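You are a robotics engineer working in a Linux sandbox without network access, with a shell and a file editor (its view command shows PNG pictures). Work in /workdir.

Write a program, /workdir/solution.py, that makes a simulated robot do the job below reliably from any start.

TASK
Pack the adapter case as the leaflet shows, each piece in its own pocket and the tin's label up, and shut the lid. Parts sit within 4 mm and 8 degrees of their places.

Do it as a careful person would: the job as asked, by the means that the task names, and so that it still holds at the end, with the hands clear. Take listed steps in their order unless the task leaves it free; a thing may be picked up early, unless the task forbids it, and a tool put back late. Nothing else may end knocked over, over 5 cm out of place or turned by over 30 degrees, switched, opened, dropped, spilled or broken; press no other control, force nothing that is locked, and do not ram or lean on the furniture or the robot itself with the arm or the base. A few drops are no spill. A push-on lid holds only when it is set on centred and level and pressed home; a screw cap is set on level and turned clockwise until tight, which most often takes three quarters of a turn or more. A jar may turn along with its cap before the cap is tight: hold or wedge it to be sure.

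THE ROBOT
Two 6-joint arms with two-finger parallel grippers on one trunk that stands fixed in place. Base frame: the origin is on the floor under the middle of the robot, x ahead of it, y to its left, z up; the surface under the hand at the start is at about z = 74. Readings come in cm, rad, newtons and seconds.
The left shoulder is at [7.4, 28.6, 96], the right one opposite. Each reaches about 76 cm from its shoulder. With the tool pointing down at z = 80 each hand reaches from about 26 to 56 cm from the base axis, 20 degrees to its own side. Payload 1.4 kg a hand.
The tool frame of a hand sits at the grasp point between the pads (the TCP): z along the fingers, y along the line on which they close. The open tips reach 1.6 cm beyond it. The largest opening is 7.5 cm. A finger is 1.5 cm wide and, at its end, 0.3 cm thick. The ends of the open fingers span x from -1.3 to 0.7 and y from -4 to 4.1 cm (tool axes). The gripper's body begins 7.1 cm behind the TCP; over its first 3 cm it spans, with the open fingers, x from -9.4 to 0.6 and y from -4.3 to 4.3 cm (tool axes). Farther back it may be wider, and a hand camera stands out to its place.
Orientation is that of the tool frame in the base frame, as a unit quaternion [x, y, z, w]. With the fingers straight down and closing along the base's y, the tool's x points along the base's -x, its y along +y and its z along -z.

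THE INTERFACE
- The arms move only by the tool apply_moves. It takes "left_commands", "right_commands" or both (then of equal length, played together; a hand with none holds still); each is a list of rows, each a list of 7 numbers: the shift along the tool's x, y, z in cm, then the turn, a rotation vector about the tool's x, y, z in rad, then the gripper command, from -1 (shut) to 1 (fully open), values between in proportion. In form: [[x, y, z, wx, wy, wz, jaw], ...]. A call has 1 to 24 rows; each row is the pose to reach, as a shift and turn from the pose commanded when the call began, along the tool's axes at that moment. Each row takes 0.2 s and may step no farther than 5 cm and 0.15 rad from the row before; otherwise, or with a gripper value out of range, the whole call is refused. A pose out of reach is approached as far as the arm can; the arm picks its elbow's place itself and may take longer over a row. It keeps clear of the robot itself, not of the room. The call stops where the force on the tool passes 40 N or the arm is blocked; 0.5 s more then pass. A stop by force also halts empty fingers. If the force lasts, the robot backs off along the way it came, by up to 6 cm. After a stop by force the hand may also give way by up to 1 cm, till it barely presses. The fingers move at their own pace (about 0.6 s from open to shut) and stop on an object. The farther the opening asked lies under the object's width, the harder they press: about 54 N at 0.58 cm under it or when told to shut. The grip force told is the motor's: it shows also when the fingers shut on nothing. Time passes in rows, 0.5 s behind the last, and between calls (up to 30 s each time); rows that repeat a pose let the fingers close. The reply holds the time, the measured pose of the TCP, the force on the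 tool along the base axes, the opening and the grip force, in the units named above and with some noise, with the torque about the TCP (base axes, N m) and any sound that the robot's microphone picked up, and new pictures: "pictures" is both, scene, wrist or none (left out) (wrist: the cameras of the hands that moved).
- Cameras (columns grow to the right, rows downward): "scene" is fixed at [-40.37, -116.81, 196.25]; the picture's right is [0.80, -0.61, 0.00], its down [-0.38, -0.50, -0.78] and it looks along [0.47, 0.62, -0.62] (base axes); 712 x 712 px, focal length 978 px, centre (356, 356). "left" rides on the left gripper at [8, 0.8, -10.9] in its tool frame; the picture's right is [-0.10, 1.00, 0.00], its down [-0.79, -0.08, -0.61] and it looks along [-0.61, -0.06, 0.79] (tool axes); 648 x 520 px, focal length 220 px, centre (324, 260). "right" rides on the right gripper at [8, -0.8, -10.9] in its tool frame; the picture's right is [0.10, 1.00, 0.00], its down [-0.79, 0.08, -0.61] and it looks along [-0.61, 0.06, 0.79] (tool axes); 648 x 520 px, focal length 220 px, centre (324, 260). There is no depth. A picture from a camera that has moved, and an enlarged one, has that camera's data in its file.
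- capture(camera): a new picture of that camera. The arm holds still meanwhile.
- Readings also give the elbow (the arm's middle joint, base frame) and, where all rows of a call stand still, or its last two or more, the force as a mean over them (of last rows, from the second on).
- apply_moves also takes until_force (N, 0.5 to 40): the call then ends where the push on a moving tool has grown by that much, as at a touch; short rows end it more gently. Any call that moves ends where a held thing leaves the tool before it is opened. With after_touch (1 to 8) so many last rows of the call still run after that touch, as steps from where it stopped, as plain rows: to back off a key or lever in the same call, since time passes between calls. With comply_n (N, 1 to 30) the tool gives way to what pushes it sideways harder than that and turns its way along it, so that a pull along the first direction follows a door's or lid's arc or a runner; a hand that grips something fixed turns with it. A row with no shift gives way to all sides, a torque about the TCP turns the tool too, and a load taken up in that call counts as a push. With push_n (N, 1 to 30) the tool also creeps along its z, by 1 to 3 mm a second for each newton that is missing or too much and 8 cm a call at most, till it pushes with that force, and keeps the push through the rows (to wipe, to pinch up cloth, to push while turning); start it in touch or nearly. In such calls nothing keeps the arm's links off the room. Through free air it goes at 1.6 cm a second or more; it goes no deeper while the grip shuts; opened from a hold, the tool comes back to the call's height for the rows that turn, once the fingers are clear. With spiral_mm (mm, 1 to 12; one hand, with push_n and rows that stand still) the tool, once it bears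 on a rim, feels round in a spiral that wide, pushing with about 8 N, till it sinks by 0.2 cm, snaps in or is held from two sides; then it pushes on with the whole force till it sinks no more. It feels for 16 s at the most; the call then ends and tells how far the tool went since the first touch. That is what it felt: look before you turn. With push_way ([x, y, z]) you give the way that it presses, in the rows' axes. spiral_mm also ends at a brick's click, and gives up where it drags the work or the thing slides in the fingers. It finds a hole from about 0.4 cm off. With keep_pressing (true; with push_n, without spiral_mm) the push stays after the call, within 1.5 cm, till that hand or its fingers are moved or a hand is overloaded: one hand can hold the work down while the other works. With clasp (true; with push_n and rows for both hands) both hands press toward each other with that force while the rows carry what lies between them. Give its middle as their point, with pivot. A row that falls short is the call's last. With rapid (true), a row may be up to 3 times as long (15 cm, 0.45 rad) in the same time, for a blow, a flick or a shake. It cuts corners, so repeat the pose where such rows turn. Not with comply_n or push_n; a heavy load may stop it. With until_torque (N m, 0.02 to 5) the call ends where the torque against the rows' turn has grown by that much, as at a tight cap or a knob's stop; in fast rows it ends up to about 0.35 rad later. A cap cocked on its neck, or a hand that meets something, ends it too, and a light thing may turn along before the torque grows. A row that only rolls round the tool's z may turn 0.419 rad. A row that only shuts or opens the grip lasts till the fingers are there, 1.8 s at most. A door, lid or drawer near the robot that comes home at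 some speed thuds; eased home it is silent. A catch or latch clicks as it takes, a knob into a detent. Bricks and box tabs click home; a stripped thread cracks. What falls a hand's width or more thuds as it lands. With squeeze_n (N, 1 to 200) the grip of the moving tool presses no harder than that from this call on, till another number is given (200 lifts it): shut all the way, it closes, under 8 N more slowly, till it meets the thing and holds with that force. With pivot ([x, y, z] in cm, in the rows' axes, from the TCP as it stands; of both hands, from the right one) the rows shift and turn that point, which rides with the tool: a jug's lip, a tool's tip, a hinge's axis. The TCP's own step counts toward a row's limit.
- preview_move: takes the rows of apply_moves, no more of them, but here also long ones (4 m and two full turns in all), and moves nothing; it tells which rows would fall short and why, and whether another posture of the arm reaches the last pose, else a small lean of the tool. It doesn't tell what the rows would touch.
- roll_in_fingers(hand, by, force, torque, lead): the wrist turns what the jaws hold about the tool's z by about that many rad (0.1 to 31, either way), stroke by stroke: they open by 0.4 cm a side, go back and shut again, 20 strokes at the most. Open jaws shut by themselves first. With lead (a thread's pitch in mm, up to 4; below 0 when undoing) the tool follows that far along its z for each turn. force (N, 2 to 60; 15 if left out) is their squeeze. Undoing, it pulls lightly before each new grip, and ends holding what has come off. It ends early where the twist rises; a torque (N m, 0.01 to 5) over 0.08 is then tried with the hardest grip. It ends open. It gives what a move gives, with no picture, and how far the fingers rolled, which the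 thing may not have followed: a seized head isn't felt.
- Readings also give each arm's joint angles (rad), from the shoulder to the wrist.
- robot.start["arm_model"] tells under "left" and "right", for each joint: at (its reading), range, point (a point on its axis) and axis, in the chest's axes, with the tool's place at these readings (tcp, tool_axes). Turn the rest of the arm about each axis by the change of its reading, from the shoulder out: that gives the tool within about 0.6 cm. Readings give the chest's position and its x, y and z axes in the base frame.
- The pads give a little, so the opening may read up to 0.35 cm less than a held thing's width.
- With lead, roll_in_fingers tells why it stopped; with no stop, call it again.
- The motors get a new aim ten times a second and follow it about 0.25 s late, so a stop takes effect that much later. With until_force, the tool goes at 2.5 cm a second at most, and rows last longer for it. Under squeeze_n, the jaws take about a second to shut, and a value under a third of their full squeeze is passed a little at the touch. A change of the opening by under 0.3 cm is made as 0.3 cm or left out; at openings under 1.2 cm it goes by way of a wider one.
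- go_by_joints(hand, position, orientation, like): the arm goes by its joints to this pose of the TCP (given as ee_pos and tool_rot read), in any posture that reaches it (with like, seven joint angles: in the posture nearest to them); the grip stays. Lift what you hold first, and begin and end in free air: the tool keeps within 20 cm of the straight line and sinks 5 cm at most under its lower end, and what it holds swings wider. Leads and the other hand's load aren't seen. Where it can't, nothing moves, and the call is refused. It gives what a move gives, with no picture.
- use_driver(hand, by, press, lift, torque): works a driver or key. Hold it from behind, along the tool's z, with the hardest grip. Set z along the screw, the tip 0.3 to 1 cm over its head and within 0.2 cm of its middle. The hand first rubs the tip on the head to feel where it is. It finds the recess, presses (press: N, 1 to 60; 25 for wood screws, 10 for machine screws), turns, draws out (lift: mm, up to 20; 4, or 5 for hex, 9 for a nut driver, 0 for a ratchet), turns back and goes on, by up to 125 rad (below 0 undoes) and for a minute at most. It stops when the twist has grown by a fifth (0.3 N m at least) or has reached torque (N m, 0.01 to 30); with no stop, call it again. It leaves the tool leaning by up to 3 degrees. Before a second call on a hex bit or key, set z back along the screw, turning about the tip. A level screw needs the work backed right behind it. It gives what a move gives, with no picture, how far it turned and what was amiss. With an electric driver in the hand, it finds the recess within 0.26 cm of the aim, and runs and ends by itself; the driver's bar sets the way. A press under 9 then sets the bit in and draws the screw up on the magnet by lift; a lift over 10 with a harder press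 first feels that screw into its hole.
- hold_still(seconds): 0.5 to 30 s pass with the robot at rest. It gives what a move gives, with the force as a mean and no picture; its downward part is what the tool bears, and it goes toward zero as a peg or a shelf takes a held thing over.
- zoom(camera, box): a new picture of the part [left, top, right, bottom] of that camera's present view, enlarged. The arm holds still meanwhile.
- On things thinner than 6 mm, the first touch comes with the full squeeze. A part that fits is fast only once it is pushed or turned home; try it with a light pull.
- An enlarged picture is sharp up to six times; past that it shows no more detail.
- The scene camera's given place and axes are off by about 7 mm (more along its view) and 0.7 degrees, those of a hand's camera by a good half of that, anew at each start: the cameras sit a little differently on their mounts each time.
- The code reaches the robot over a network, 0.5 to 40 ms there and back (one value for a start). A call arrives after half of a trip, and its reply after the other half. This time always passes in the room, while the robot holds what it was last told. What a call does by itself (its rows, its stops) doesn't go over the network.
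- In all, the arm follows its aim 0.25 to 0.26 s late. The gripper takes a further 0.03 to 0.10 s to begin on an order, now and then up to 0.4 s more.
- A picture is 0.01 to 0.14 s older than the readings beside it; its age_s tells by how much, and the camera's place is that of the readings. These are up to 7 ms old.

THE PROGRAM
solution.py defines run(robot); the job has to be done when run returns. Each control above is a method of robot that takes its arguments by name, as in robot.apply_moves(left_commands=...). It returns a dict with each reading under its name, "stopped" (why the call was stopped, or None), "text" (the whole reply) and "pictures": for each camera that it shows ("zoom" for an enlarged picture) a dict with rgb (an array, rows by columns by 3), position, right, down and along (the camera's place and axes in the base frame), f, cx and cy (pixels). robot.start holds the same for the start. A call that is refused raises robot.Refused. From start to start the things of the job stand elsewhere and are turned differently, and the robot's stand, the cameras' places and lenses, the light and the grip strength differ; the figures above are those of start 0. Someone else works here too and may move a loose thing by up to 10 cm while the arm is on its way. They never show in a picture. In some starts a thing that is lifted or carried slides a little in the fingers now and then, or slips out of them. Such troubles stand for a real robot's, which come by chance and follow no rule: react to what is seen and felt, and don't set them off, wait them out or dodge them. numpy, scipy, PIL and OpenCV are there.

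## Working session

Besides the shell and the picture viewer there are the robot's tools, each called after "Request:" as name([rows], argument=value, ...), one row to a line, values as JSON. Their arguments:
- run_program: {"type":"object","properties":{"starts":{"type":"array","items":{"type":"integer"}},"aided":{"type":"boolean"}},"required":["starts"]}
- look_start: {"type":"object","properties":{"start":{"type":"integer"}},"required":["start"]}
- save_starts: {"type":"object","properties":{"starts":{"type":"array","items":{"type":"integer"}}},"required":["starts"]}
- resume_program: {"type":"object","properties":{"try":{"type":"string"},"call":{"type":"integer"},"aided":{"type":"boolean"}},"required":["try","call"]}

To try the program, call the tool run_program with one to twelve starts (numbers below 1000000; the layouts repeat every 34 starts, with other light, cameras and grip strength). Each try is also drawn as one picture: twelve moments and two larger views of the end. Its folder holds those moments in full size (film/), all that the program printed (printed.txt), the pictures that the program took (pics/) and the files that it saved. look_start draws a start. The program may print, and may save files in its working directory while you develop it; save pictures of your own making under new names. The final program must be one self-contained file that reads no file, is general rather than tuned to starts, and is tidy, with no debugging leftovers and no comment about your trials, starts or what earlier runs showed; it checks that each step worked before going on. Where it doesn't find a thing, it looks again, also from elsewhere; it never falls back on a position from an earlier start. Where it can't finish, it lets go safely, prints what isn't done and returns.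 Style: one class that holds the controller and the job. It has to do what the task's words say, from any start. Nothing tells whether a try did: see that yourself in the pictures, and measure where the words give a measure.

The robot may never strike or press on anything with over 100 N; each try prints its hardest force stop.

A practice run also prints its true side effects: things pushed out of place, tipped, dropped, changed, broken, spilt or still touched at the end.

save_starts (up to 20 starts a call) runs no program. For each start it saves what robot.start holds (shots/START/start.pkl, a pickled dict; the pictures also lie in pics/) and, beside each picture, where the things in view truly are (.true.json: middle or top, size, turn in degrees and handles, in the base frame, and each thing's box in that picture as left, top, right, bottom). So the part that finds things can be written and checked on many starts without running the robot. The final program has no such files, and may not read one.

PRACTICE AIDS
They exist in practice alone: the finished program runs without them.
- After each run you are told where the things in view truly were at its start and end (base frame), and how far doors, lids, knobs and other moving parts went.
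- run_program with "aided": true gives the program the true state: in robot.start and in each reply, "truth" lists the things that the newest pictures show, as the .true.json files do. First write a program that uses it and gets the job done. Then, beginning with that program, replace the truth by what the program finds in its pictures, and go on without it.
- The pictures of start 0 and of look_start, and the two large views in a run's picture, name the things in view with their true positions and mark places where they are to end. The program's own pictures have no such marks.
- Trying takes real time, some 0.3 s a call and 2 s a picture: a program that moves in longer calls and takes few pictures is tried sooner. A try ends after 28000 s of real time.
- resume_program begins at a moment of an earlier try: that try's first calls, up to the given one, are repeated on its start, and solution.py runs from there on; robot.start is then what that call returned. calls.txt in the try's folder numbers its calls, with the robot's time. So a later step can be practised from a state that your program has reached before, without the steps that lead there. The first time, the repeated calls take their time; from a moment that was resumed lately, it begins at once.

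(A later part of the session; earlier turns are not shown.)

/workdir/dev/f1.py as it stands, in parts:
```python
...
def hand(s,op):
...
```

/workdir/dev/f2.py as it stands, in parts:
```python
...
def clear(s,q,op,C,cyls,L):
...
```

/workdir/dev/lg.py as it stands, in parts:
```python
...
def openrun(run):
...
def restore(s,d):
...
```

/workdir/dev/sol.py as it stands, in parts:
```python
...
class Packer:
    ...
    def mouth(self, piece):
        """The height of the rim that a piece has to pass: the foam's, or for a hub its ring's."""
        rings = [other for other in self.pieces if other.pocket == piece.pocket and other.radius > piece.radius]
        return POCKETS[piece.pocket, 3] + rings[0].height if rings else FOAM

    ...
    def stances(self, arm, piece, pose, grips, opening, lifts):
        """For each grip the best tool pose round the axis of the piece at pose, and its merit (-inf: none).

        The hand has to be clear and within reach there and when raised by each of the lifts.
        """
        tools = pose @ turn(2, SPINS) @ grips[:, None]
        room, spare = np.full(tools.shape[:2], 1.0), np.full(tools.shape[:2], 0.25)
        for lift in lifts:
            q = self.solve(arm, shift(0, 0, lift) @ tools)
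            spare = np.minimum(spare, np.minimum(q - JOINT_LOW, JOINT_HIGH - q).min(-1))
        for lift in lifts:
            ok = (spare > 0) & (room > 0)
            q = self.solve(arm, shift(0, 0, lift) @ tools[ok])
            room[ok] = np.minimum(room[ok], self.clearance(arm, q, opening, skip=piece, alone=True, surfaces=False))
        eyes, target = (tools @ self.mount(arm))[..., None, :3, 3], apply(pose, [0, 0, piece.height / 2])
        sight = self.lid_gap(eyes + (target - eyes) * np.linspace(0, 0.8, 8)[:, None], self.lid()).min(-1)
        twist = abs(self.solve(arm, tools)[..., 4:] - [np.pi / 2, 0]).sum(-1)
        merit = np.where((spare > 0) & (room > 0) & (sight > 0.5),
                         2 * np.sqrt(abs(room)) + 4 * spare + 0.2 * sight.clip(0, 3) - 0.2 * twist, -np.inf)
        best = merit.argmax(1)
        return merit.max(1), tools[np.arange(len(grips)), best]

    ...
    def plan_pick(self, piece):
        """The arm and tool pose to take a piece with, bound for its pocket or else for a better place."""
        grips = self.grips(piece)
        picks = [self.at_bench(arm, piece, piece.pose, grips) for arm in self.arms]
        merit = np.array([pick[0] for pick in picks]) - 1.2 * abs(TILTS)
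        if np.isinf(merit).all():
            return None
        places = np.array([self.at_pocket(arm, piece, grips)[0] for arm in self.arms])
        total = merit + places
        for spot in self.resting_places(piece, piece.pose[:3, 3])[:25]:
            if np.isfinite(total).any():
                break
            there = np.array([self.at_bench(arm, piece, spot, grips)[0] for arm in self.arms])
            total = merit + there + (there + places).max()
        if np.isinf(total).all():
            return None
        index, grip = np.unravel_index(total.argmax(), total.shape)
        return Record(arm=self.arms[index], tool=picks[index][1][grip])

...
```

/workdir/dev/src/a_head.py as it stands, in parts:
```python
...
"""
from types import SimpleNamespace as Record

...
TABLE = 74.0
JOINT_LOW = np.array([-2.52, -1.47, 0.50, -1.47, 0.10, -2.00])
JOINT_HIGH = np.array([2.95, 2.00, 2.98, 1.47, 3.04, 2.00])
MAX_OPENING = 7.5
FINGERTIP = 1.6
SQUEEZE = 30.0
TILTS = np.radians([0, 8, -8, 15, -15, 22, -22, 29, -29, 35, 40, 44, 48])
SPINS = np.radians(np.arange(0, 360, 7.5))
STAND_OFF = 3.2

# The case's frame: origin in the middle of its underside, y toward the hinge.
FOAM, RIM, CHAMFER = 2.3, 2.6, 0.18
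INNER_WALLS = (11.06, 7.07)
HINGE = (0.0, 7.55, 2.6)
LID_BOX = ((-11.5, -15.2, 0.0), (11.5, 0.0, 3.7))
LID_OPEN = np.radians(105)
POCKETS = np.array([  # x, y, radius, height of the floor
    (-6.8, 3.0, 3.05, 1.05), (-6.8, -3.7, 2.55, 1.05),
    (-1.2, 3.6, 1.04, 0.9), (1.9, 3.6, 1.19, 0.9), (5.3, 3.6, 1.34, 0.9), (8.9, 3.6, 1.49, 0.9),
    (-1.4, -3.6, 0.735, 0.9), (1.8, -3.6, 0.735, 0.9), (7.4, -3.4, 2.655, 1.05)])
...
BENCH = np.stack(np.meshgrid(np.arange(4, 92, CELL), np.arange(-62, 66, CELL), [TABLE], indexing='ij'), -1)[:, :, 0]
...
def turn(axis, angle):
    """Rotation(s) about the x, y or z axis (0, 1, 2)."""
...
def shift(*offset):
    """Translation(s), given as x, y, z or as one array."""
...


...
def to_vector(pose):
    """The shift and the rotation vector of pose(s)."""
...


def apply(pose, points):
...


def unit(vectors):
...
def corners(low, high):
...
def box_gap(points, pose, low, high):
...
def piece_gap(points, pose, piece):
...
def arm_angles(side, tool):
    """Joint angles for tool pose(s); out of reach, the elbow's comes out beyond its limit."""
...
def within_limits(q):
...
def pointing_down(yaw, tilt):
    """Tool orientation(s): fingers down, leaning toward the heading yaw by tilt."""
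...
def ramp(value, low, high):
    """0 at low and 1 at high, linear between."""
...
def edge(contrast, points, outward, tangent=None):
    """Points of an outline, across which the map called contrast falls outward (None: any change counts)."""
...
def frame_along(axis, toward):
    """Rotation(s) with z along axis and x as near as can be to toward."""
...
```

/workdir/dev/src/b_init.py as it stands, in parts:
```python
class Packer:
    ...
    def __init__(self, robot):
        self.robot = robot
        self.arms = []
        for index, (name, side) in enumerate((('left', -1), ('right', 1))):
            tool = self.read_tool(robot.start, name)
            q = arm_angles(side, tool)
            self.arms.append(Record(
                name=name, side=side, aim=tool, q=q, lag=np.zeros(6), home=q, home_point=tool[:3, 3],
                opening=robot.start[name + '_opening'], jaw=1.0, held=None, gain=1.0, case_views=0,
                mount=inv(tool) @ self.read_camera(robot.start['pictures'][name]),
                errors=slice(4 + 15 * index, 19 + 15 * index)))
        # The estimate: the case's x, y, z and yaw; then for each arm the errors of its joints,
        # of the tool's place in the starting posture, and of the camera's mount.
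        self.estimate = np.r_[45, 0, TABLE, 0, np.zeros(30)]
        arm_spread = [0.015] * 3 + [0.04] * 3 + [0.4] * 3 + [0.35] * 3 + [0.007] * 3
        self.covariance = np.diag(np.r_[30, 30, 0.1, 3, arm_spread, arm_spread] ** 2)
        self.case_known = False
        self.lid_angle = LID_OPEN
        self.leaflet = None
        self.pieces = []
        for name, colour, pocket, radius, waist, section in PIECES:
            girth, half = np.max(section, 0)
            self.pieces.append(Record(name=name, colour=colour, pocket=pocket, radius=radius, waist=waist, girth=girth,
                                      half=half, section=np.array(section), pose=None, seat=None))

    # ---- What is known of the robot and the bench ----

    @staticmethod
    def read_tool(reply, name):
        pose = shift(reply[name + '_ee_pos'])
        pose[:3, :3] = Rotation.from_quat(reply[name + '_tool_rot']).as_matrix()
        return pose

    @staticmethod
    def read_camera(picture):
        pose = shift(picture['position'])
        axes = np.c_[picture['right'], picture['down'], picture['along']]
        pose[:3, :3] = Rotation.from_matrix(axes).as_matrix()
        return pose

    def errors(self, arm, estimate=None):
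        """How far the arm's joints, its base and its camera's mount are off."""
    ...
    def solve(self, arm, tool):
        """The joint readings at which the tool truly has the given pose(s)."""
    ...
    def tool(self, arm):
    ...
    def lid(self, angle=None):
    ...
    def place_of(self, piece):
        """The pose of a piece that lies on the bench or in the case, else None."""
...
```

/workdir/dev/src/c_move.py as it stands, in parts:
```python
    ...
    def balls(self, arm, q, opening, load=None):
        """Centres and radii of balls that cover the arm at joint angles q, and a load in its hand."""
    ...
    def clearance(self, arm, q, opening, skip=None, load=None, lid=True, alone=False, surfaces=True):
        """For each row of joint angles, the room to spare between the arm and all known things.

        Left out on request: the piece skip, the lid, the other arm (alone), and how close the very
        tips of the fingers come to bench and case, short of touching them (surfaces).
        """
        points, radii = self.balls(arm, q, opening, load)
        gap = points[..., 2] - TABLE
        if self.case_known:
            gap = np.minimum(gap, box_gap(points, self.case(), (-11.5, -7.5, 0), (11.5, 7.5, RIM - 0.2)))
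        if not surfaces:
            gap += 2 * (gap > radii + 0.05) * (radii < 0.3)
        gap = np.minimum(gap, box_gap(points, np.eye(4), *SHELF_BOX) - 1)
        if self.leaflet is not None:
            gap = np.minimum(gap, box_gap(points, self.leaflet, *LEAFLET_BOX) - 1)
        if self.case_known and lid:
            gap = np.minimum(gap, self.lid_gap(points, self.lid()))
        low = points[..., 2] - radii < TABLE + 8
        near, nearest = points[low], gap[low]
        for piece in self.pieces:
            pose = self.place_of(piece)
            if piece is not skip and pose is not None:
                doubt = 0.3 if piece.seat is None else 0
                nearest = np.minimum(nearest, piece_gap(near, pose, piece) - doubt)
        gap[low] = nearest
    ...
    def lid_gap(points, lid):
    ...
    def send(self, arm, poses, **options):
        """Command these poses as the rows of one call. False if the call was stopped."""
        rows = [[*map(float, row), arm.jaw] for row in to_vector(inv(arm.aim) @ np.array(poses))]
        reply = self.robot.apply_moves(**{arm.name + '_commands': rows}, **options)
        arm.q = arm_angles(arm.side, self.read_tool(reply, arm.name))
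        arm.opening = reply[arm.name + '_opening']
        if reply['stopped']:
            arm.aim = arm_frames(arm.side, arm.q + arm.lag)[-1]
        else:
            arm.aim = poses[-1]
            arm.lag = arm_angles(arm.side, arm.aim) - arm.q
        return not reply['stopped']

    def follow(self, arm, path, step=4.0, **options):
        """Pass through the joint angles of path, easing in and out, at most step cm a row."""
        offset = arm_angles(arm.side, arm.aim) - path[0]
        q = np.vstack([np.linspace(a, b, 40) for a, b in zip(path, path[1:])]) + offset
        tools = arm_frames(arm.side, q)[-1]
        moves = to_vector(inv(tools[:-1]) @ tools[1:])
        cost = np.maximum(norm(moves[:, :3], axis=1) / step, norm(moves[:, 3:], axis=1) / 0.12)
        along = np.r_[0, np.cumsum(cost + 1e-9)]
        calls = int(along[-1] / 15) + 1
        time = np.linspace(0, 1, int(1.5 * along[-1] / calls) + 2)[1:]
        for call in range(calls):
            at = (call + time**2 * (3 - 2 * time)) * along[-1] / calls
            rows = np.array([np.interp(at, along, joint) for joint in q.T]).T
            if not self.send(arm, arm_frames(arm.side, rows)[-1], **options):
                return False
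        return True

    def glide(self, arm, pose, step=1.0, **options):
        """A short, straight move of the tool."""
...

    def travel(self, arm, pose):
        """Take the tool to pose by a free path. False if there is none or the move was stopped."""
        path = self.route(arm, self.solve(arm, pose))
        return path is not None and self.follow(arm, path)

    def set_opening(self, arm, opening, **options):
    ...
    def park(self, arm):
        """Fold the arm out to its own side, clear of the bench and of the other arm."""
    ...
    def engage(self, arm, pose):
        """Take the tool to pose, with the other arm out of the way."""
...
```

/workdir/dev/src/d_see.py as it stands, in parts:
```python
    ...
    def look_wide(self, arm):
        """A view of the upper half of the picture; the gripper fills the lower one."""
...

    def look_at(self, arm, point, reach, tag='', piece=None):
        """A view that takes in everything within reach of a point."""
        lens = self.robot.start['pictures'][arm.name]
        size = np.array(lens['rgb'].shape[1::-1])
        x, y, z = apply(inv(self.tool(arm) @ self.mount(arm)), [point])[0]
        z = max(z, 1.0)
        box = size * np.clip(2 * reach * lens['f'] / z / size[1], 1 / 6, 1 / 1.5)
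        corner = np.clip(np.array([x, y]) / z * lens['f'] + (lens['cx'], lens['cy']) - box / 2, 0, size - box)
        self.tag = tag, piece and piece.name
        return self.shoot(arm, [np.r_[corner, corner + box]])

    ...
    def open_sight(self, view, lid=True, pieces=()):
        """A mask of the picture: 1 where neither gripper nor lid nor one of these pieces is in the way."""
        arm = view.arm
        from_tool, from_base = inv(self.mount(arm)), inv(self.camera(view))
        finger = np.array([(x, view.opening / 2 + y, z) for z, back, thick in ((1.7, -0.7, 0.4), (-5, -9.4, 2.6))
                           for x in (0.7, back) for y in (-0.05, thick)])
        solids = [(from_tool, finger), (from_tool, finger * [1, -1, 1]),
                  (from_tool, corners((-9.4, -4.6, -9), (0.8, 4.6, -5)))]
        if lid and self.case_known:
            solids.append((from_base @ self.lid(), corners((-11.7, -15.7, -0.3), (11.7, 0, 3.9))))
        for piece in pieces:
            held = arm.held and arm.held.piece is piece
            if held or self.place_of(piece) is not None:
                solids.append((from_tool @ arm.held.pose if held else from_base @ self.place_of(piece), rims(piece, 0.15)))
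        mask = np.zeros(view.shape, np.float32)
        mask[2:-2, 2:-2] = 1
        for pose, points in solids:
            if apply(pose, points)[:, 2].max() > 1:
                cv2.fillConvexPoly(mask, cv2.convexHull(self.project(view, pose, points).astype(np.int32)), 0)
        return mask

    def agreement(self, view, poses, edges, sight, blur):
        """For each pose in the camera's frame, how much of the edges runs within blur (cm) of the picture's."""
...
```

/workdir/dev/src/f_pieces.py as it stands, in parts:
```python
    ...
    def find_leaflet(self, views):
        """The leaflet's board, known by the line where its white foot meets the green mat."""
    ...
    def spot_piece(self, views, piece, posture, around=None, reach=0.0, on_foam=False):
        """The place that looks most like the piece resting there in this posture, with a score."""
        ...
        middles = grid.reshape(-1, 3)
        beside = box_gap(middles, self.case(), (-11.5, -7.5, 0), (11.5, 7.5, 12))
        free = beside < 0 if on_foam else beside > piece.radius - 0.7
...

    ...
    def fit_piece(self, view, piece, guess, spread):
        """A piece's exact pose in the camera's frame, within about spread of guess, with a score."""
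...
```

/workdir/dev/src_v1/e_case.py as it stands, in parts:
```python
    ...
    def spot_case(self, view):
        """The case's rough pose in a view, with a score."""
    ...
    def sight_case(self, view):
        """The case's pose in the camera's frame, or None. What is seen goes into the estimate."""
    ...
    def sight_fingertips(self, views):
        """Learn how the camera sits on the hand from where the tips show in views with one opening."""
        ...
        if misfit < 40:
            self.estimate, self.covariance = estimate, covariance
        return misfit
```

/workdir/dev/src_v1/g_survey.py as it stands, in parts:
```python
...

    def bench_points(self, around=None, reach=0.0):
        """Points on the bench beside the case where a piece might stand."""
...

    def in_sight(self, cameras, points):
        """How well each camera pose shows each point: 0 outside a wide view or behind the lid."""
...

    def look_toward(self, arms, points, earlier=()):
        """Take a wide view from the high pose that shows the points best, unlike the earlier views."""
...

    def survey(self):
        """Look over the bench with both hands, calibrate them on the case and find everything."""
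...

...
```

```bash
cd /workdir/dev; cat >> src/f_pieces.py <<'E'

    def sight_piece(self, view, piece, pose):
        """Look for a loose piece at or near pose, also in other postures, and note how it rests."""
        camera = self.camera(view)
        on_foam = box_gap(pose[None, :3, 3], self.case(), *CASE_ROOM)[0] < 0

        def fit(guess):
            leeway = (0.008, 0.008) if guess[2, 2] > 0.999 else (0.05, 0.05) if guess[2, 2] > 0.5 else (0.15, 0.03)
            return self.fit_piece(view, piece, inv(camera) @ guess, (0.35, 0.35, 0.3, *leeway, 1e-4))

        fits, postures = [fit(pose)], self.postures(piece)
        for group in (postures[:1], postures[1:]):
            spots = [self.spot_piece([view], piece, posture, pose[:3, 3], 2.5, on_foam) for posture in group]
            fits += [fit(spot.pose) for spot in spots if spot.score > 0.15]
            best = max(fits, key=lambda found: found.score)
            if best.score > SURE:
                break
        if best.score < LIKELY:
            return False
        piece.pose = camera @ best.pose
        return True

    def sight_held(self, view):
        """Note how the piece sits in the hand; it may have slid or swung between the fingers."""
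        held, mount = view.arm.held, self.mount(view.arm)
        fits = []
        for spread in ((0.15, 0.05, 0.15, 0.004, 0.02, 1e-4), (0.4, 0.05, 0.5, 0.004, 0.12, 1e-4), (0.8, 0.05, 0.8, 0.004, 0.4, 1e-4)):
            fits.append(self.fit_piece(view, held.piece, inv(mount) @ held.pose, spread))
            if fits[-1].score > SURE:
                break
        best = max(fits, key=lambda found: found.score)
        if best.score > LIKELY:
            held.pose = mount @ best.pose
        return best.score > LIKELY
E
python - <<'E'
p='src/a_head.py';s=open(p).read()
s=s.replace("STAND_OFF = 3.2\n","STAND_OFF = 3.2\nLIKELY, SURE = 0.33, 0.45  # shares of a piece's outline that agree with a picture\n")
s=s.replace("INNER_WALLS =","CASE_BOX = ((-11.5, -7.5, 0.0), (11.5, 7.5, RIM - 0.2))\nCASE_ROOM = ((-11.5, -7.5, -1.0), (11.5, 7.5, 12.0))\nINNER_WALLS =")
s=s.replace("LID_OPEN = np.radians(105)","LID_OPEN, LID_UPRIGHT = np.radians([105, 76])")
s=s.replace("TILTS = np.radians([0, 8, -8, 15, -15, 22, -22, 29, -29, 35, 40, 44, 48])","TILTS = np.radians([0, 8, -8, 15, -15, 22, -22, 29, -29, 35, 40, 44, 48])\nLYING_TILTS = np.radians([-38, -41, -44, 50, 55, 60])")
open(p,'w').write(s)
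p='src/f_pieces.py';s=open(p).read()
s=s.replace("box_gap(middles, self.case(), (-11.5, -7.5, 0), (11.5, 7.5, 12))","box_gap(middles, self.case(), *CASE_ROOM)")
open(p,'w').write(s)
p='src/c_move.py';s=open(p).read()
s=s.replace("box_gap(points, self.case(), (-11.5, -7.5, 0), (11.5, 7.5, RIM - 0.2))","box_gap(points, self.case(), *CASE_BOX)")
s=s.replace('''        arm.opening = reply[arm.name + '_opening']
''','''        arm.opening = reply[arm.name + '_opening']
        if arm.held and arm.opening < 2 * arm.held.piece.radius - 0.7:
            arm.held.piece.last_seen, arm.held = self.tool(arm)[:3, 3], None
            reply['stopped'] = 'the piece left the hand'
''')
s=s.replace("offset = arm_angles(arm.side, arm.aim) - path[0]","offset = np.clip(arm_angles(arm.side, arm.aim) - path[0], -0.035, 0.035)")
s=s.replace('''    def travel(self''','''    def steer(self, arm, pose, tolerance):
        """A glide with corrections for the joints' friction, till the tool is within tolerance sideways."""
        for _ in range(5):
            if not self.glide(arm, pose):
                return False
            if norm((pose - self.tool(arm))[:3, 3] * [1, 1, 0.3]) < tolerance:
                break
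        return True

    def rise(self, arm, height=STAND_OFF):
        return self.glide(arm, shift(0, 0, height) @ self.tool(arm))

    def travel(self''')
open(p,'w').write(s)
p='src/b_init.py';s=open(p).read()
s=s.replace("pose=None, seat=None))","pose=None, seat=None, last_seen=None))")
open(p,'w').write(s)
p='src/d_see.py';s=open(p).read()
s=s.replace("def look_at(self, arm, point, reach, tag='', piece=None):","def look_at(self, arm, point, reach):").replace("        self.tag = tag, piece and piece.name\n","")
s=s.replace('''        for piece in pieces:
            held''','''        if self.leaflet is not None:
            solids.append((from_base @ self.leaflet, corners((-21, 0, 1), (21, 0.5, 29.7))))
        for piece in pieces:
            held''')
s=s.replace("1 where neither gripper nor lid nor one of these pieces is in the way","1 where neither gripper, lid, leaflet nor one of these pieces is in the way")
open(p,'w').write(s)
p='src/e_case.py';s=open(p).read()
s=s.replace("            self.estimate, self.covariance = estimate, covariance\n        return misfit\n","            self.estimate, self.covariance = estimate, covariance\n")
s+='''
    def sight_lid(self, view):
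        """Note how far the lid is open. False if the view doesn't tell."""
        low, high = np.array(LID_BOX) + [[0.1], [-0.1]]
        angles = np.radians(np.arange(0, 106))
        poses, sight = inv(self.camera(view)) @ self.lid(angles), self.open_sight(view, lid=False)
        edges = []
        for z in (low[2], high[2]):
            edges.append(edge(None, np.linspace((-10.5, low[1], z), (10.5, low[1], z), 30), [0, -1, 0]))
            edges += [edge(None, np.linspace((x, low[1] + 1, z), (x, -4, z), 16), [1, 0, 0]) for x in (low[0], high[0])]
        scores = self.agreement(view, poses, edges, sight, 0.25)
        if scores.max() > 0.1:
            self.lid_angle = angles[scores.argmax()]
        return scores.max() > 0.1
'''
open(p,'w').write(s)
p='src/g_survey.py';s=open(p).read()
a=s.index("    def bench_points");b=s.index("    def in_sight")
s=s[:a]+'''    @staticmethod
    def bench_points():
        """Points over the part of the bench where a piece might be."""
        points = BENCH[::5, ::5].reshape(-1, 3) + [0, 0, 2]
        return points[(abs(points[:, 0] - 47) < 30) & (abs(points[:, 1] - 3) < 54)]

'''+s[b:]
a=s.index("    def survey")
s=s[:a]+'''    def look_over_case(self, arms, earlier=()):
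        return self.look_toward(arms, apply(self.case(), np.c_[POCKETS[:, :2], [FOAM] * len(POCKETS)]), earlier)

    def find_case_again(self, arm):
        """Look at the case from above, and if need be from elsewhere, in case it was moved."""
        views = []
        for arms in ([arm], [arm], self.arms, self.arms):
            view = self.look_over_case(arms, views)
            if view:
                if self.sight_case(view) is not None:
                    return True
                views.append(view)
        return False

    def survey(self):
        """Look over the bench with both hands, calibrate them on the case and find everything."""
        views = []
        for arm in self.arms:
            self.park(arm)
        for arm in self.arms:
            for x, y, yaw, tilt in ((34, 36, 10, 0), (46, 26, -10, 30), (47, 7, -30, 22), (33, 6, -10, 0)):
                pose = shift(x, -y * arm.side, 99) @ pointing_down(np.radians(-yaw * arm.side), np.radians(tilt))
                if self.engage(arm, pose):
                    views.append(self.look_wide(arm))
            self.sight_fingertips([view for view in views if view.arm is arm])
        useful = [view for view in sorted(views, key=lambda view: -self.spot_case(view).score)
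                  if self.sight_case(view) is not None]
        if not self.case_known:
            return False
        self.find_leaflet(views)
        for arm in self.arms[::-1]:
            for _ in range(4):
                view = arm.case_views < 3 and self.look_over_case([arm], useful)
                if view:
                    self.sight_case(view)
                    useful.append(view)
                    views.append(view)
        self.find_leaflet(views)
        for piece in self.pieces:
            spot = self.spot_piece(views, piece, self.postures(piece)[0])
            piece.pose = spot.pose if spot.score > 0.45 else None
        hidden = self.bench_points()
        for view in views:
            hidden = hidden[self.in_sight(self.camera(view), hidden) < 0.5]
        for piece in self.pieces:
            if piece.pose is None:
                self.search(piece, hidden[norm(hidden - self.lid()[:3, 3], axis=1) < 20])
        return True

    def search(self, piece, likely):
        """Look for a piece round the likely points, then all over the bench."""
        views = []
        for hidden, tries in ((likely, 4), (self.bench_points(), 9)):
            for _ in range(tries):
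                view = len(hidden) and self.look_toward(self.arms, hidden, views)
                if not view:
                    break
                self.sight_case(view)
                if self.pick_out(view, piece):
                    return True
                views.append(view)
                hidden = hidden[self.in_sight(self.camera(view), hidden) < 0.5]
        return False

    def pick_out(self, view, piece):
        """Take a closer look at the places of a wide view that are most like the piece."""
        spots = [self.spot_piece([view], piece, posture, on_foam=on_foam)
                 for posture in self.postures(piece) for on_foam in (False, True)]
        for _ in range(3):
            spot = max(spots, key=lambda other: other.score)
            if spot.score < 0.2:
                break
            if self.sight_piece(self.look_at(view.arm, spot.pose[:3, 3], piece.radius + 3), piece, spot.pose):
                return True
            for other in spots:
                other.score *= norm((other.pose - spot.pose)[:3, 3]) > 2
        return False
'''
open(p,'w').write(s)
E
cat > src/h_plan.py <<'E'

    # ---- Planning ----

    def pocket_pose(self, piece, foot=None):
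        """The pose, in the case's frame, of a piece in its pocket or with its foot at some height over it."""
        x, y, _, floor = POCKETS[piece.pocket]
        return shift(x, y, (floor if foot is None else foot) + piece.half)

    def ring_round(self, piece):
        """The ring that a hub goes into; None for the other pieces."""
        return next((other for other in self.pieces if other.pocket == piece.pocket and other.radius > piece.radius), None)

    def mouth(self, piece):
        """The height of the rim that a piece has to pass: the foam's, or for a hub its ring's."""
        ring = self.ring_round(piece)
        return POCKETS[piece.pocket, 3] + 2 * ring.half if ring else FOAM

    def release_height(self, piece):
        """How low the foot of a piece can be held in its pocket with the fingertips still clear."""
        return max(POCKETS[piece.pocket, 3] + 0.15, max(self.mouth(piece), RIM - 0.15) + 1.1 - piece.half - piece.waist)

    @staticmethod
    def grips(piece, lying=False):
        """Poses of the tool in a piece's frame, one for each tilt. A lying piece is taken with the very tips."""
        tilts, depth = (LYING_TILTS, 1.1) if lying else (TILTS, 0.8)
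        return shift(0, 0, piece.waist) @ pointing_down(0 * tilts, tilts) @ shift(0, 0, -depth)

    @staticmethod
    def span(piece):
        """How far the fingers are opened to go round a piece."""
        return min(2 * piece.girth + 1.5, MAX_OPENING)

    def stances(self, arm, piece, pose, grips, opening, lifts):
        """For each grip the best tool pose round the axis of the piece at pose, and its merit (-inf: none).

        The hand has to be clear and within reach there and when raised by each of the lifts.
        """
        tools = pose @ turn(2, SPINS) @ grips[:, None]
        room, spare = np.where(abs(tools[..., 2, 1]) < 0.05 + abs(pose[2, 2]), 1.0, 0), np.full(tools.shape[:2], 0.25)
        for lift in lifts:
            q = self.solve(arm, shift(0, 0, lift) @ tools)
            spare = np.minimum(spare, np.minimum(q - JOINT_LOW, JOINT_HIGH - q).min(-1))
        for lift in lifts:
            ok = (spare > 0) & (room > 0)
            q = self.solve(arm, shift(0, 0, lift) @ tools[ok])
            room[ok] = np.minimum(room[ok], self.clearance(arm, q, opening, skip=piece, alone=True, surfaces=False))
        eyes = (tools @ self.mount(arm))[..., None, :3, 3]
        sight = self.lid_gap(eyes + (pose[:3, 3] - eyes) * np.linspace(0, 0.8, 8)[:, None], self.lid()).min(-1)
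        twist = abs(self.solve(arm, tools)[..., 4:] - [np.pi / 2, 0]).sum(-1)
        merit = np.where((spare > 0) & (room > 0) & (sight > 0.5),
                         2 * np.sqrt(abs(room)) + 4 * spare + 0.2 * sight.clip(0, 3) - 0.2 * twist, -np.inf)
        return merit.max(1), tools[np.arange(len(grips)), merit.argmax(1)]

    def at_bench(self, arm, piece, pose, grips):
        return self.stances(arm, piece, pose, grips, self.span(piece), (0, STAND_OFF / 2, STAND_OFF))

    def at_pocket(self, arm, piece, grips):
        pose = self.case() @ self.pocket_pose(piece, self.release_height(piece))
        return self.stances(arm, piece, pose, grips, 2 * piece.radius + 0.5, (0, 1.5, STAND_OFF))

    def resting_places(self, piece, near):
        """Poses on free parts of the bench from which a piece can be taken to its pocket, the nearest first."""
        points = np.array([(x, y, TABLE + piece.half) for x in range(26, 56, 5) for y in range(-35, 36, 5)], float)
        room = box_gap(points, self.case(), CASE_ROOM[0], (11.5, 17, 12))
        for other in self.pieces:
            if other is not piece and other.pose is not None:
                room = np.minimum(room, piece_gap(points, other.pose, other))
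        points = points[room > piece.radius + 2.5]
        grips, angle = self.grips(piece), self.lid_angle
        self.lid_angle = LID_OPEN
        places = np.array([self.at_pocket(arm, piece, grips)[0] for arm in self.arms])
        self.lid_angle = angle
        for spot in shift(points[np.argsort(norm(points - near, axis=1))]):
            if any(np.isfinite(self.at_bench(arm, piece, spot, grips)[0] + place).any()
                   for arm, place in zip(self.arms, places) if np.isfinite(place).any()):
                yield spot

    def plan_pick(self, piece, direct=True):
        """The arm and tool pose to take a piece with, bound for its pocket or else for a better place."""
        lying = piece.pose[2, 2] < 0.5
        grips = self.grips(piece, lying)
        poses = [piece.pose] + [piece.pose @ turn(1, np.pi)] * int(lying and piece.colour != 'dark')
        options = [(arm, pose) for arm in self.arms for pose in poses]
        merit, tools = map(np.array, zip(*(self.at_bench(arm, piece, pose, grips) for arm, pose in options)))
        merit -= 1.2 * np.arccos(-grips[:, 2, 2])
        if np.isinf(merit).all():
            return None
        total = merit + [self.at_pocket(arm, piece, grips)[0] if direct else [-np.inf] for arm, _ in options]
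        if np.isinf(total).all():
            for spot in self.resting_places(piece, piece.pose[:3, 3]):
                total = merit + [self.at_bench(arm, piece, spot, grips)[0] for arm, _ in options]
                if np.isfinite(total).any():
                    break
            else:
                return None
        index, grip = np.unravel_index(total.argmax(), total.shape)
        return Record(arm=options[index][0], pose=options[index][1], tool=tools[index, grip])
E
cat > src/i_act.py <<'E'

    # ---- Picking and placing ----

    def pick(self, piece, plan):
        """Take a piece up. False if it is not in the hand afterwards."""
        arm, piece.pose = plan.arm, plan.pose
        self.set_opening(arm, self.span(piece))
        if not self.engage(arm, shift(0, 0, STAND_OFF) @ plan.tool):
            return False
        raised = STAND_OFF
        for _ in range(5):
            expected = piece.pose
            if not self.sight_piece(self.look_at(arm, expected[:3, 3], piece.radius + 3), piece, expected):
                piece.pose, piece.last_seen = None, expected[:3, 3]
                break
            moved, lean = (piece.pose - plan.pose)[:3, 3], np.cross(plan.pose[:3, 2], piece.pose[:3, 2])
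            if norm(moved) > 1.3 or norm(lean) > 0.12:
                break
            goal = shift(moved) @ plan.tool
            off = (goal - self.tool(arm))[:3, 3]
            if raised == 0 and norm(off) < 0.2:
                return self.grasp(arm, piece)
            if raised and norm(off[:2]) > 0.3 and not self.glide(arm, shift(0, 0, raised) @ goal):
                break
            raised = 0
            if not self.steer(arm, goal, 0.08):
                break
        self.rise(arm, STAND_OFF - raised + 1)
        return False

    def grasp(self, arm, piece):
        """Shut the fingers on the piece between them and lift it."""
        self.set_opening(arm, 0, squeeze_n=SQUEEZE)
        if abs(arm.opening - 2 * piece.radius + 0.1) > 0.45:
            self.set_opening(arm, self.span(piece))
            self.rise(arm)
            return False
        pose = inv(self.tool(arm)) @ piece.pose
        pose[:3, :3] = frame_along(unit(pose[:3, 2] * [1, 0, 1]), [0, 1, 0]) @ turn(2, np.pi / 2)[:3, :3]
        pose[1, 3] = 0
        arm.held, piece.pose = Record(piece=piece, pose=pose), None
        return self.rise(arm) and self.check_hold(arm)

    def check_hold(self, arm):
        """Look closely at the piece in the hand. False if it doesn't show there."""
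        if arm.held and not self.sight_held(self.look_at(arm, (self.tool(arm) @ arm.held.pose)[:3, 3], arm.held.piece.girth + 1.5)):
            self.set_opening(arm, 0)
            return False
        return arm.held is not None

    def place(self, arm):
        """Put the piece in the hand into its pocket. False if it is not seated afterwards."""
        piece, grip = arm.held.piece, arm.held.pose
        merit, tools = self.at_pocket(arm, piece, inv(grip)[None])
        if np.isinf(merit[0]):
            return self.set_down(arm)
        if not self.engage(arm, shift(0, 0, STAND_OFF) @ tools[0]):
            return False
        low, mouth = self.release_height(piece), self.mouth(piece)
        foot = low + STAND_OFF
        for _ in range(12):
            view = self.look_at(arm, (self.case() @ self.pocket_pose(piece))[:3, 3], 7.5)
            case = self.sight_case(view)
            if case is None or not self.check_hold(arm):
                break
            now = inv(self.mount(arm) @ case) @ arm.held.pose
            off, foot = norm(now[:2, 3] - POCKETS[piece.pocket, :2]), now[2, 3] - piece.half
            if off > 1.5 or norm(to_vector(inv(grip) @ arm.held.pose) * [1, 1, 1, 8, 8, 0]) > 0.7:
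                break
            if off < 0.2 and foot < min(low + 0.3, mouth - 0.35):
                return self.release(arm)
            entering = (off < 0.08 and foot < mouth + 0.5) or (off < 0.2 and foot < mouth - 0.25)
            goal = self.pocket_pose(piece, low if entering else mouth + (0.15 if off < 0.5 else 0.8))
            goal[:3, :3] = frame_along(np.array([0, 0, 1.0]), now[:3, 0])
            goal = self.tool(arm) @ arm.held.pose @ inv(now) @ goal @ inv(arm.held.pose)
            if not (self.glide(arm, goal, 0.4) if entering else self.steer(arm, goal, 0.04)):
                break
        self.rise(arm, max(low + STAND_OFF + 1 - foot, 1))
        return False

    def release(self, arm):
        """Let the piece go in its pocket, rise and see whether it sits there."""
        piece, arm.held = arm.held.piece, None
        piece.seat = self.pocket_pose(piece)
        widths = np.minimum(2 * piece.radius + np.array([1.2, 0.8, 0.5]), MAX_OPENING)
        fitting = (width for width in widths if self.clearance(arm, arm.q, width, skip=piece, surfaces=False) > 0.1)
        self.set_opening(arm, next(fitting, widths[-1]))
        self.rise(arm)
        return self.check_seat(self.look_at(arm, self.place_of(piece)[:3, 3], 7.5), piece)

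    def check_seat(self, view, piece):
        """Whether the piece sits home in its pocket. If not, it counts as loose again."""
        case = self.sight_case(view)
        case = inv(self.camera(view)) @ self.case() if case is None else case
        fit = max((self.fit_piece(view, piece, case @ shift(0, 0, up) @ piece.seat, (0.1, 0.1, 0.3, lean, lean, 1e-4))
                   for up, lean in ((0, 0.02), (0.7, 0.1))), key=lambda found: found.score)
        off = inv(case @ piece.seat) @ fit.pose
        if fit.score > LIKELY and norm(off[:3, 3]) < 0.3 and off[2, 2] > np.cos(np.radians(6)):
            return True
        piece.pose = self.camera(view) @ fit.pose if fit.score > LIKELY else None
        piece.last_seen, piece.seat = self.place_of(piece)[:3, 3], None
        return False

    def set_down(self, arm):
        """Stand the piece in the hand on a free spot from which it can be taken to its pocket."""
        piece = arm.held.piece
        for spot in self.resting_places(piece, self.tool(arm)[:3, 3]):
            merit, tools = self.at_bench(arm, piece, spot, inv(arm.held.pose)[None])
            if np.isinf(merit[0]):
                continue
            grip = arm.held.pose
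            if not (self.engage(arm, shift(0, 0, STAND_OFF) @ tools[0]) and self.check_hold(arm)):
                return False
            self.glide(arm, shift(0, 0, -0.3) @ tools[0] @ grip @ inv(arm.held.pose), 0.5)
            piece.pose, arm.held = spot, None
            self.set_opening(arm, self.span(piece))
            return self.rise(arm)
        return False

    # ---- The lid ----

    def lid_path(self, angles, opening, along, flip, lean):
        """Tool poses with the fingers astride the lid's free edge, leaning toward the hinge by lean at most."""
        leans = np.minimum(np.pi / 2 - angles, lean)
        slack = (opening - LID_BOX[1][2]) / 2 * ramp(angles, np.radians(55), np.radians(90))
        rim = (shift(HINGE) @ turn(0, -angles) @ [along, LID_BOX[0][1], 0, 1])[:, :3]
        offset = np.c_[0 * slack, slack + opening / 2, 0 * slack + 1.5 - FINGERTIP]
        return self.case() @ shift(rim) @ turn(0, leans) @ turn(1, np.pi) @ shift(offset) @ turn(2, flip)

    def plan_lid(self, angles, opening):
        """The hold on the lid's edge that can follow it farthest through these angles."""
        plans = []
        for arm, along, flip, lean in product(self.arms, (-9.3, -3.9, 3.9, 9.3), (0, np.pi), np.radians(np.arange(-10, 51, 10))):
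            tools = self.lid_path(angles, opening, along, flip, lean)
            q, away = self.solve(arm, tools), self.solve(arm, tools @ shift(0, 0, -4))
            ok = within_limits(q) & within_limits(away)
            if ok[0]:
                ok &= self.clearance(arm, q, opening, lid=False, alone=True) > 0
                points, radii = self.balls(arm, q, opening)
                ok &= (box_gap(points, self.lid(angles), *LID_BOX) - radii).min(-1) > -0.25
                count = np.argmin(np.r_[ok, False])
                spare = np.minimum(q - JOINT_LOW, JOINT_HIGH - q)[:count].min(initial=0.4)
                plans.append(Record(arm=arm, tools=tools[:count], merit=count + 5 * spare - 0.05 * abs(along)))
        return max(plans, key=lambda plan: plan.merit, default=None)

    def swing_lid(self, goal):
        """Guide the lid toward an angle. Shutting, it rests on one finger, which is drawn out at the end."""
        opening = MAX_OPENING if goal == 0 else LID_BOX[1][2] + 0.4
        angles = np.linspace(self.lid_angle, goal, int(abs(goal - self.lid_angle) / 0.06) + 2)
        plan = self.plan_lid(angles, opening)
        if plan is None or len(plan.tools) < (len(angles) if goal else np.sum(angles > np.radians(55))):
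            return False
        arm = plan.arm
        self.set_opening(arm, MAX_OPENING)
        if not (self.engage(arm, plan.tools[0] @ shift(0, 0, -4)) and self.glide(arm, plan.tools[0])):
            return False
        self.set_opening(arm, opening)
        done = self.follow(arm, [arm.q, *self.solve(arm, plan.tools)], 1.2)
        self.set_opening(arm, MAX_OPENING)
        self.glide(arm, self.tool(arm) @ shift(0, 0, -4), 0.4)
        self.lid_angle = goal
        view = self.look_toward([arm], apply(self.lid(), corners(*LID_BOX)))
        return done and view is not None and self.sight_lid(view) and abs(self.lid_angle - goal) < np.radians(8 if goal else 3)

    def fetch_from_behind_lid(self, piece):
        """Raise the lid off a piece that it overhangs, move the piece away and open the lid again."""
        if self.swing_lid(LID_UPRIGHT):
            plan = self.plan_pick(piece, direct=False)
            if plan and self.pick(piece, plan):
                self.set_down(plan.arm)
        return not any(arm.held for arm in self.arms) and self.swing_lid(LID_OPEN)
E
cat > src/j_job.py <<'E'

    # ---- The job ----

    def pack(self, piece):
        """Get one piece into its pocket, from whatever state the last step left it in."""
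        for _ in range(12):
            holder = next((arm for arm in self.arms if arm.held), None)
            if piece.seat is not None:
                return True
            if holder:
                if not self.place(holder) and holder.held:
                    self.find_case_again(holder)
            elif piece.pose is None:
                points = self.bench_points()
                near = points[:0] if piece.last_seen is None else points[norm((points - piece.last_seen)[:, :2], axis=1) < 14]
                if not self.search(piece, near):
                    return False
            elif plan := self.plan_pick(piece):
                self.pick(piece, plan)
            elif not self.fetch_from_behind_lid(piece):
                return False
        return piece.seat is not None

    def run(self):
        if self.survey() and all(self.pack(piece) for piece in self.pieces):
            print('lid', self.swing_lid(0))
        for arm in self.arms:
            self.park(arm)
        print([piece.name for piece in self.pieces if piece.seat is None])
E
sed -i 's/^from types import/from itertools import product\nfrom types import/' src/a_head.py
cat > hook_log.py <<'E'

    # dev logging
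    tag=('wide',None)
    def log(self,*a):
        with open('trace.txt','a') as f: print(*a,file=f)
    def dev_wrap(self):
        import pickle,copy,time,sys
        self.devlog=[];rb=self.robot;me=self;self.stack=[];self.tp={}
        def truth(r):
            me.truth=r['truth']
            for t in r['truth']:
                c=np.array(t.get('centre',[0,0,0]));k=t['name']
                if k=='brass adapter' or any(w in k for w in('plug','carton','leaflet')): continue
                if k in me.tp and norm(me.tp[k]-c)>0.6 and not any(a.held and a.held.piece.name.split()[0] in k and a.held.piece.name.split()[-1] in k for a in me.arms): me.log('   TRUTH moved',k,me.tp[k],c,t.get('tilt'))
                me.tp[k]=c
        class Spy:
            start=rb.start;Refused=rb.Refused
            def __getattr__(s,n):
                def call(**k):
                    r=getattr(rb,n)(**k)
                    if 'truth' in r: truth(r)
                    if n=='zoom': me.raws.append(r['pictures']['zoom']['rgb'])
                    if n!='zoom' and 'time_s' in r:
                        me.now=r['time_s']
                        x=[l for l in r['text'].split('\n') if l and not l.startswith(('left_','right_','chest','time','truth','left joints allow','right joints allow'))]
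                        if x or r['stopped']: me.log('   !!',r['time_s'],n,r['stopped'],x)
                    return r
                return call
        self.robot=Spy();self.truth=None;self.now=0
        shoot=self.shoot
        def sh(arm,boxes):
            self.raws=[];v=shoot(arm,boxes)
            n,pc=self.stack[-1] if self.stack else ('',None)
            self.tag=('wide' if len(boxes)==2 else n,pc or (arm.held and arm.held.piece.name) or None)
            self.devlog.append(dict(tag=self.tag[0],piece=self.tag[1],arm=arm.name,mount=arm.mount,home=(arm.home,arm.home_point),q=v.q,opening=v.opening,png=cv2.imencode('.jpg',np.hstack(self.raws),[1,97,cv2.IMWRITE_JPEG_SAMPLING_FACTOR,cv2.IMWRITE_JPEG_SAMPLING_FACTOR_444])[1],f=v.f,centre=v.centre,gain=arm.gain,
               est=self.estimate.copy(),cov=self.covariance.copy(),pieces=copy.deepcopy(self.pieces),held=arm.held and (arm.held.piece.name,arm.held.pose.copy()),truth=self.truth,leaflet=self.leaflet,lid=self.lid_angle,time=self.now,known=self.case_known))
            self.log('  view',len(self.devlog)-1,*self.tag,arm.name,self.now);return v
        self.shoot=sh
        for n in ('pick','place','set_down','plan_pick','grasp','release','engage','sight_piece','sight_held','sight_case','route','swing_lid','plan_lid','fetch_from_behind_lid','search','pick_out','sight_lid','check_seat','check_hold','fit_piece','find_case_again','press_lid','survey','inspect','let_go'):
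            if hasattr(self,n):
                def w(n=n,f=getattr(self,n)):
                    def g(*a,**k):
                        nm=[x.name for x in a if hasattr(x,'name')]
                        pc=[x.name for x in a if hasattr(x,'section')]+[x.held.piece.name for x in a if getattr(x,'held',None)]
                        self.stack.append((n,pc[0] if pc else None))
                        t=time.time();r=f(*a,**k);self.stack.pop()
                        if n=='plan_pick' and r: s=(r.arm.name,'tilt %.0f'%np.degrees(np.arccos(-r.tool[2,2])),r.tool[:3,3].round(1))
                        elif n=='plan_lid' and r: s=(r.arm.name,len(r.tools),len(a[0]),round(r.merit,2))
                        elif n=='fit_piece': s='%.2f'%r.score;self.lastfit=r
                        elif n=='sight_lid': s=(r,np.degrees(self.lid_angle).round())
                        elif n=='sight_held' and r:
                            s=r;h=a[0].arm.held
                            self.log('     held',h.pose[:3,3].round(2),'%.1f'%np.degrees(np.arctan2(h.pose[0,2],-h.pose[2,2])),'op',a[0].opening)
                            if len(self.stack)>1 and self.stack[-2][0]=='place' and self.lastcase is not None:
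                                now=inv(self.mount(a[0].arm)@self.lastcase)@h.pose
                                self.log('     servo',(now[:2,3]-POCKETS[h.piece.pocket,:2]).round(2),'foot %.2f'%(now[2,3]-h.piece.half),'lean %.1f'%np.degrees(np.arccos(now[2,2])))
                        elif n=='sight_case': s=r is not None;self.lastcase=r
                        elif n=='route': s=r is not None
                        else: s=r
                        if n=='check_seat' and self.lastcase is not None:
                            ff=self.fit_piece(a[0],a[1],self.lastcase@self.pocket_pose(a[1]),(0.1,0.1,0.3,0.02,0.02,1e-4));o=inv(self.lastcase@self.pocket_pose(a[1]))@ff.pose
                            self.log('     seat',a[1].name,o[:3,3].round(2),'eye',unit(inv(ff.pose)[:3,3]).round(2))
                        if not(n in('engage','route','sight_case','sight_held','sight_piece','check_hold') and s in (True,np.True_)): self.log('  ',n,nm,s,'%.1fs'%(time.time()-t))
                        return r
                    return g
                setattr(self,n,w())
    def dev_run(self):
        import pickle,traceback
        self.dev_wrap()
        try: self.run()
        except Exception: print(traceback.format_exc())
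        pickle.dump(self.devlog,open('log.pkl','wb'))
E
./build.sh hook_log.py; cat > q2.py <<'E'
from lg import *
for run in ('013_start2','013_start13','014_start18'):
  s,L=openrun(run);last=L[-1]
  for i,d in enumerate(L):
    if d['tag']=='wide':
        d=dict(d,est=last['est'],known=True);P,v,p=restore(s,d);P.lid_angle=0;ok=P.sight_lid(v)
        print(s,i,ok,np.degrees(P.lid_angle).round(),P.in_sight(P.camera(v),apply(P.lid(LID_OPEN),corners(*LID_BOX)*1.2)).mean().round(2))
  P.lid_angle=LID_OPEN
  for goal,op in((0,7.5),(LID_UPRIGHT,4.1)):
    t=time.time();an=np.linspace(P.lid_angle,goal,int(abs(goal-P.lid_angle)/0.06)+2);pl=P.plan_lid(an,op);print(pl.arm.name,len(pl.tools),len(an),np.degrees(an[len(pl.tools)-1]),time.time()-t)
E
python q2.py
```

```text
1407 ../solution.py
2 0 True 105.0 0.05
2 1 True 100.0 0.08
2 2 True 102.0 0.11
2 3 True 105.0 0.21
2 4 True 97.0 0.14
2 5 True 105.0 0.09
2 6 True 0.0 0.47
2 7 True 105.0 0.11
2 8 True 0.0 0.24
right 0 32 0.0 0.08648419380187988
right 10 10 76.0 0.06254720687866211
13 0 True 41.0 0.0
13 1 True 105.0 0.07
13 2 True 105.0 0.1
13 3 True 105.0 0.46
13 4 True 96.0 0.14
13 5 True 105.0 0.08
13 6 True 105.0 0.0
13 7 True 105.0 0.47
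13 8 True 0.0 0.0
13 9 True 105.0 0.0
right 0 32 0.0 0.13645529747009277
right 10 10 76.0 0.09854817390441895
18 0 True 0.0 0.09
18 1 True 105.0 0.24
18 2 True 104.0 0.25
18 3 True 0.0 0.09
18 4 True 46.0 0.0
18 5 True 105.0 0.19
18 6 True 105.0 0.23
18 7 True 1.0 0.0Traceback (most recent call last):
  File "/workdir/dev/q2.py", line 10, in <module>
    t=time.time();an=np.linspace(P.lid_angle,goal,int(abs(goal-P.lid_angle)/0.06)+2);pl=P.plan_lid(an,op);print(pl.arm.name,len(pl.tools),len(an),np.degrees(an[len(pl.tools)-1]),time.time()-t)
                                                                                                                ^^^^^^
AttributeError: 'NoneType' object has no attribute 'arm'
```

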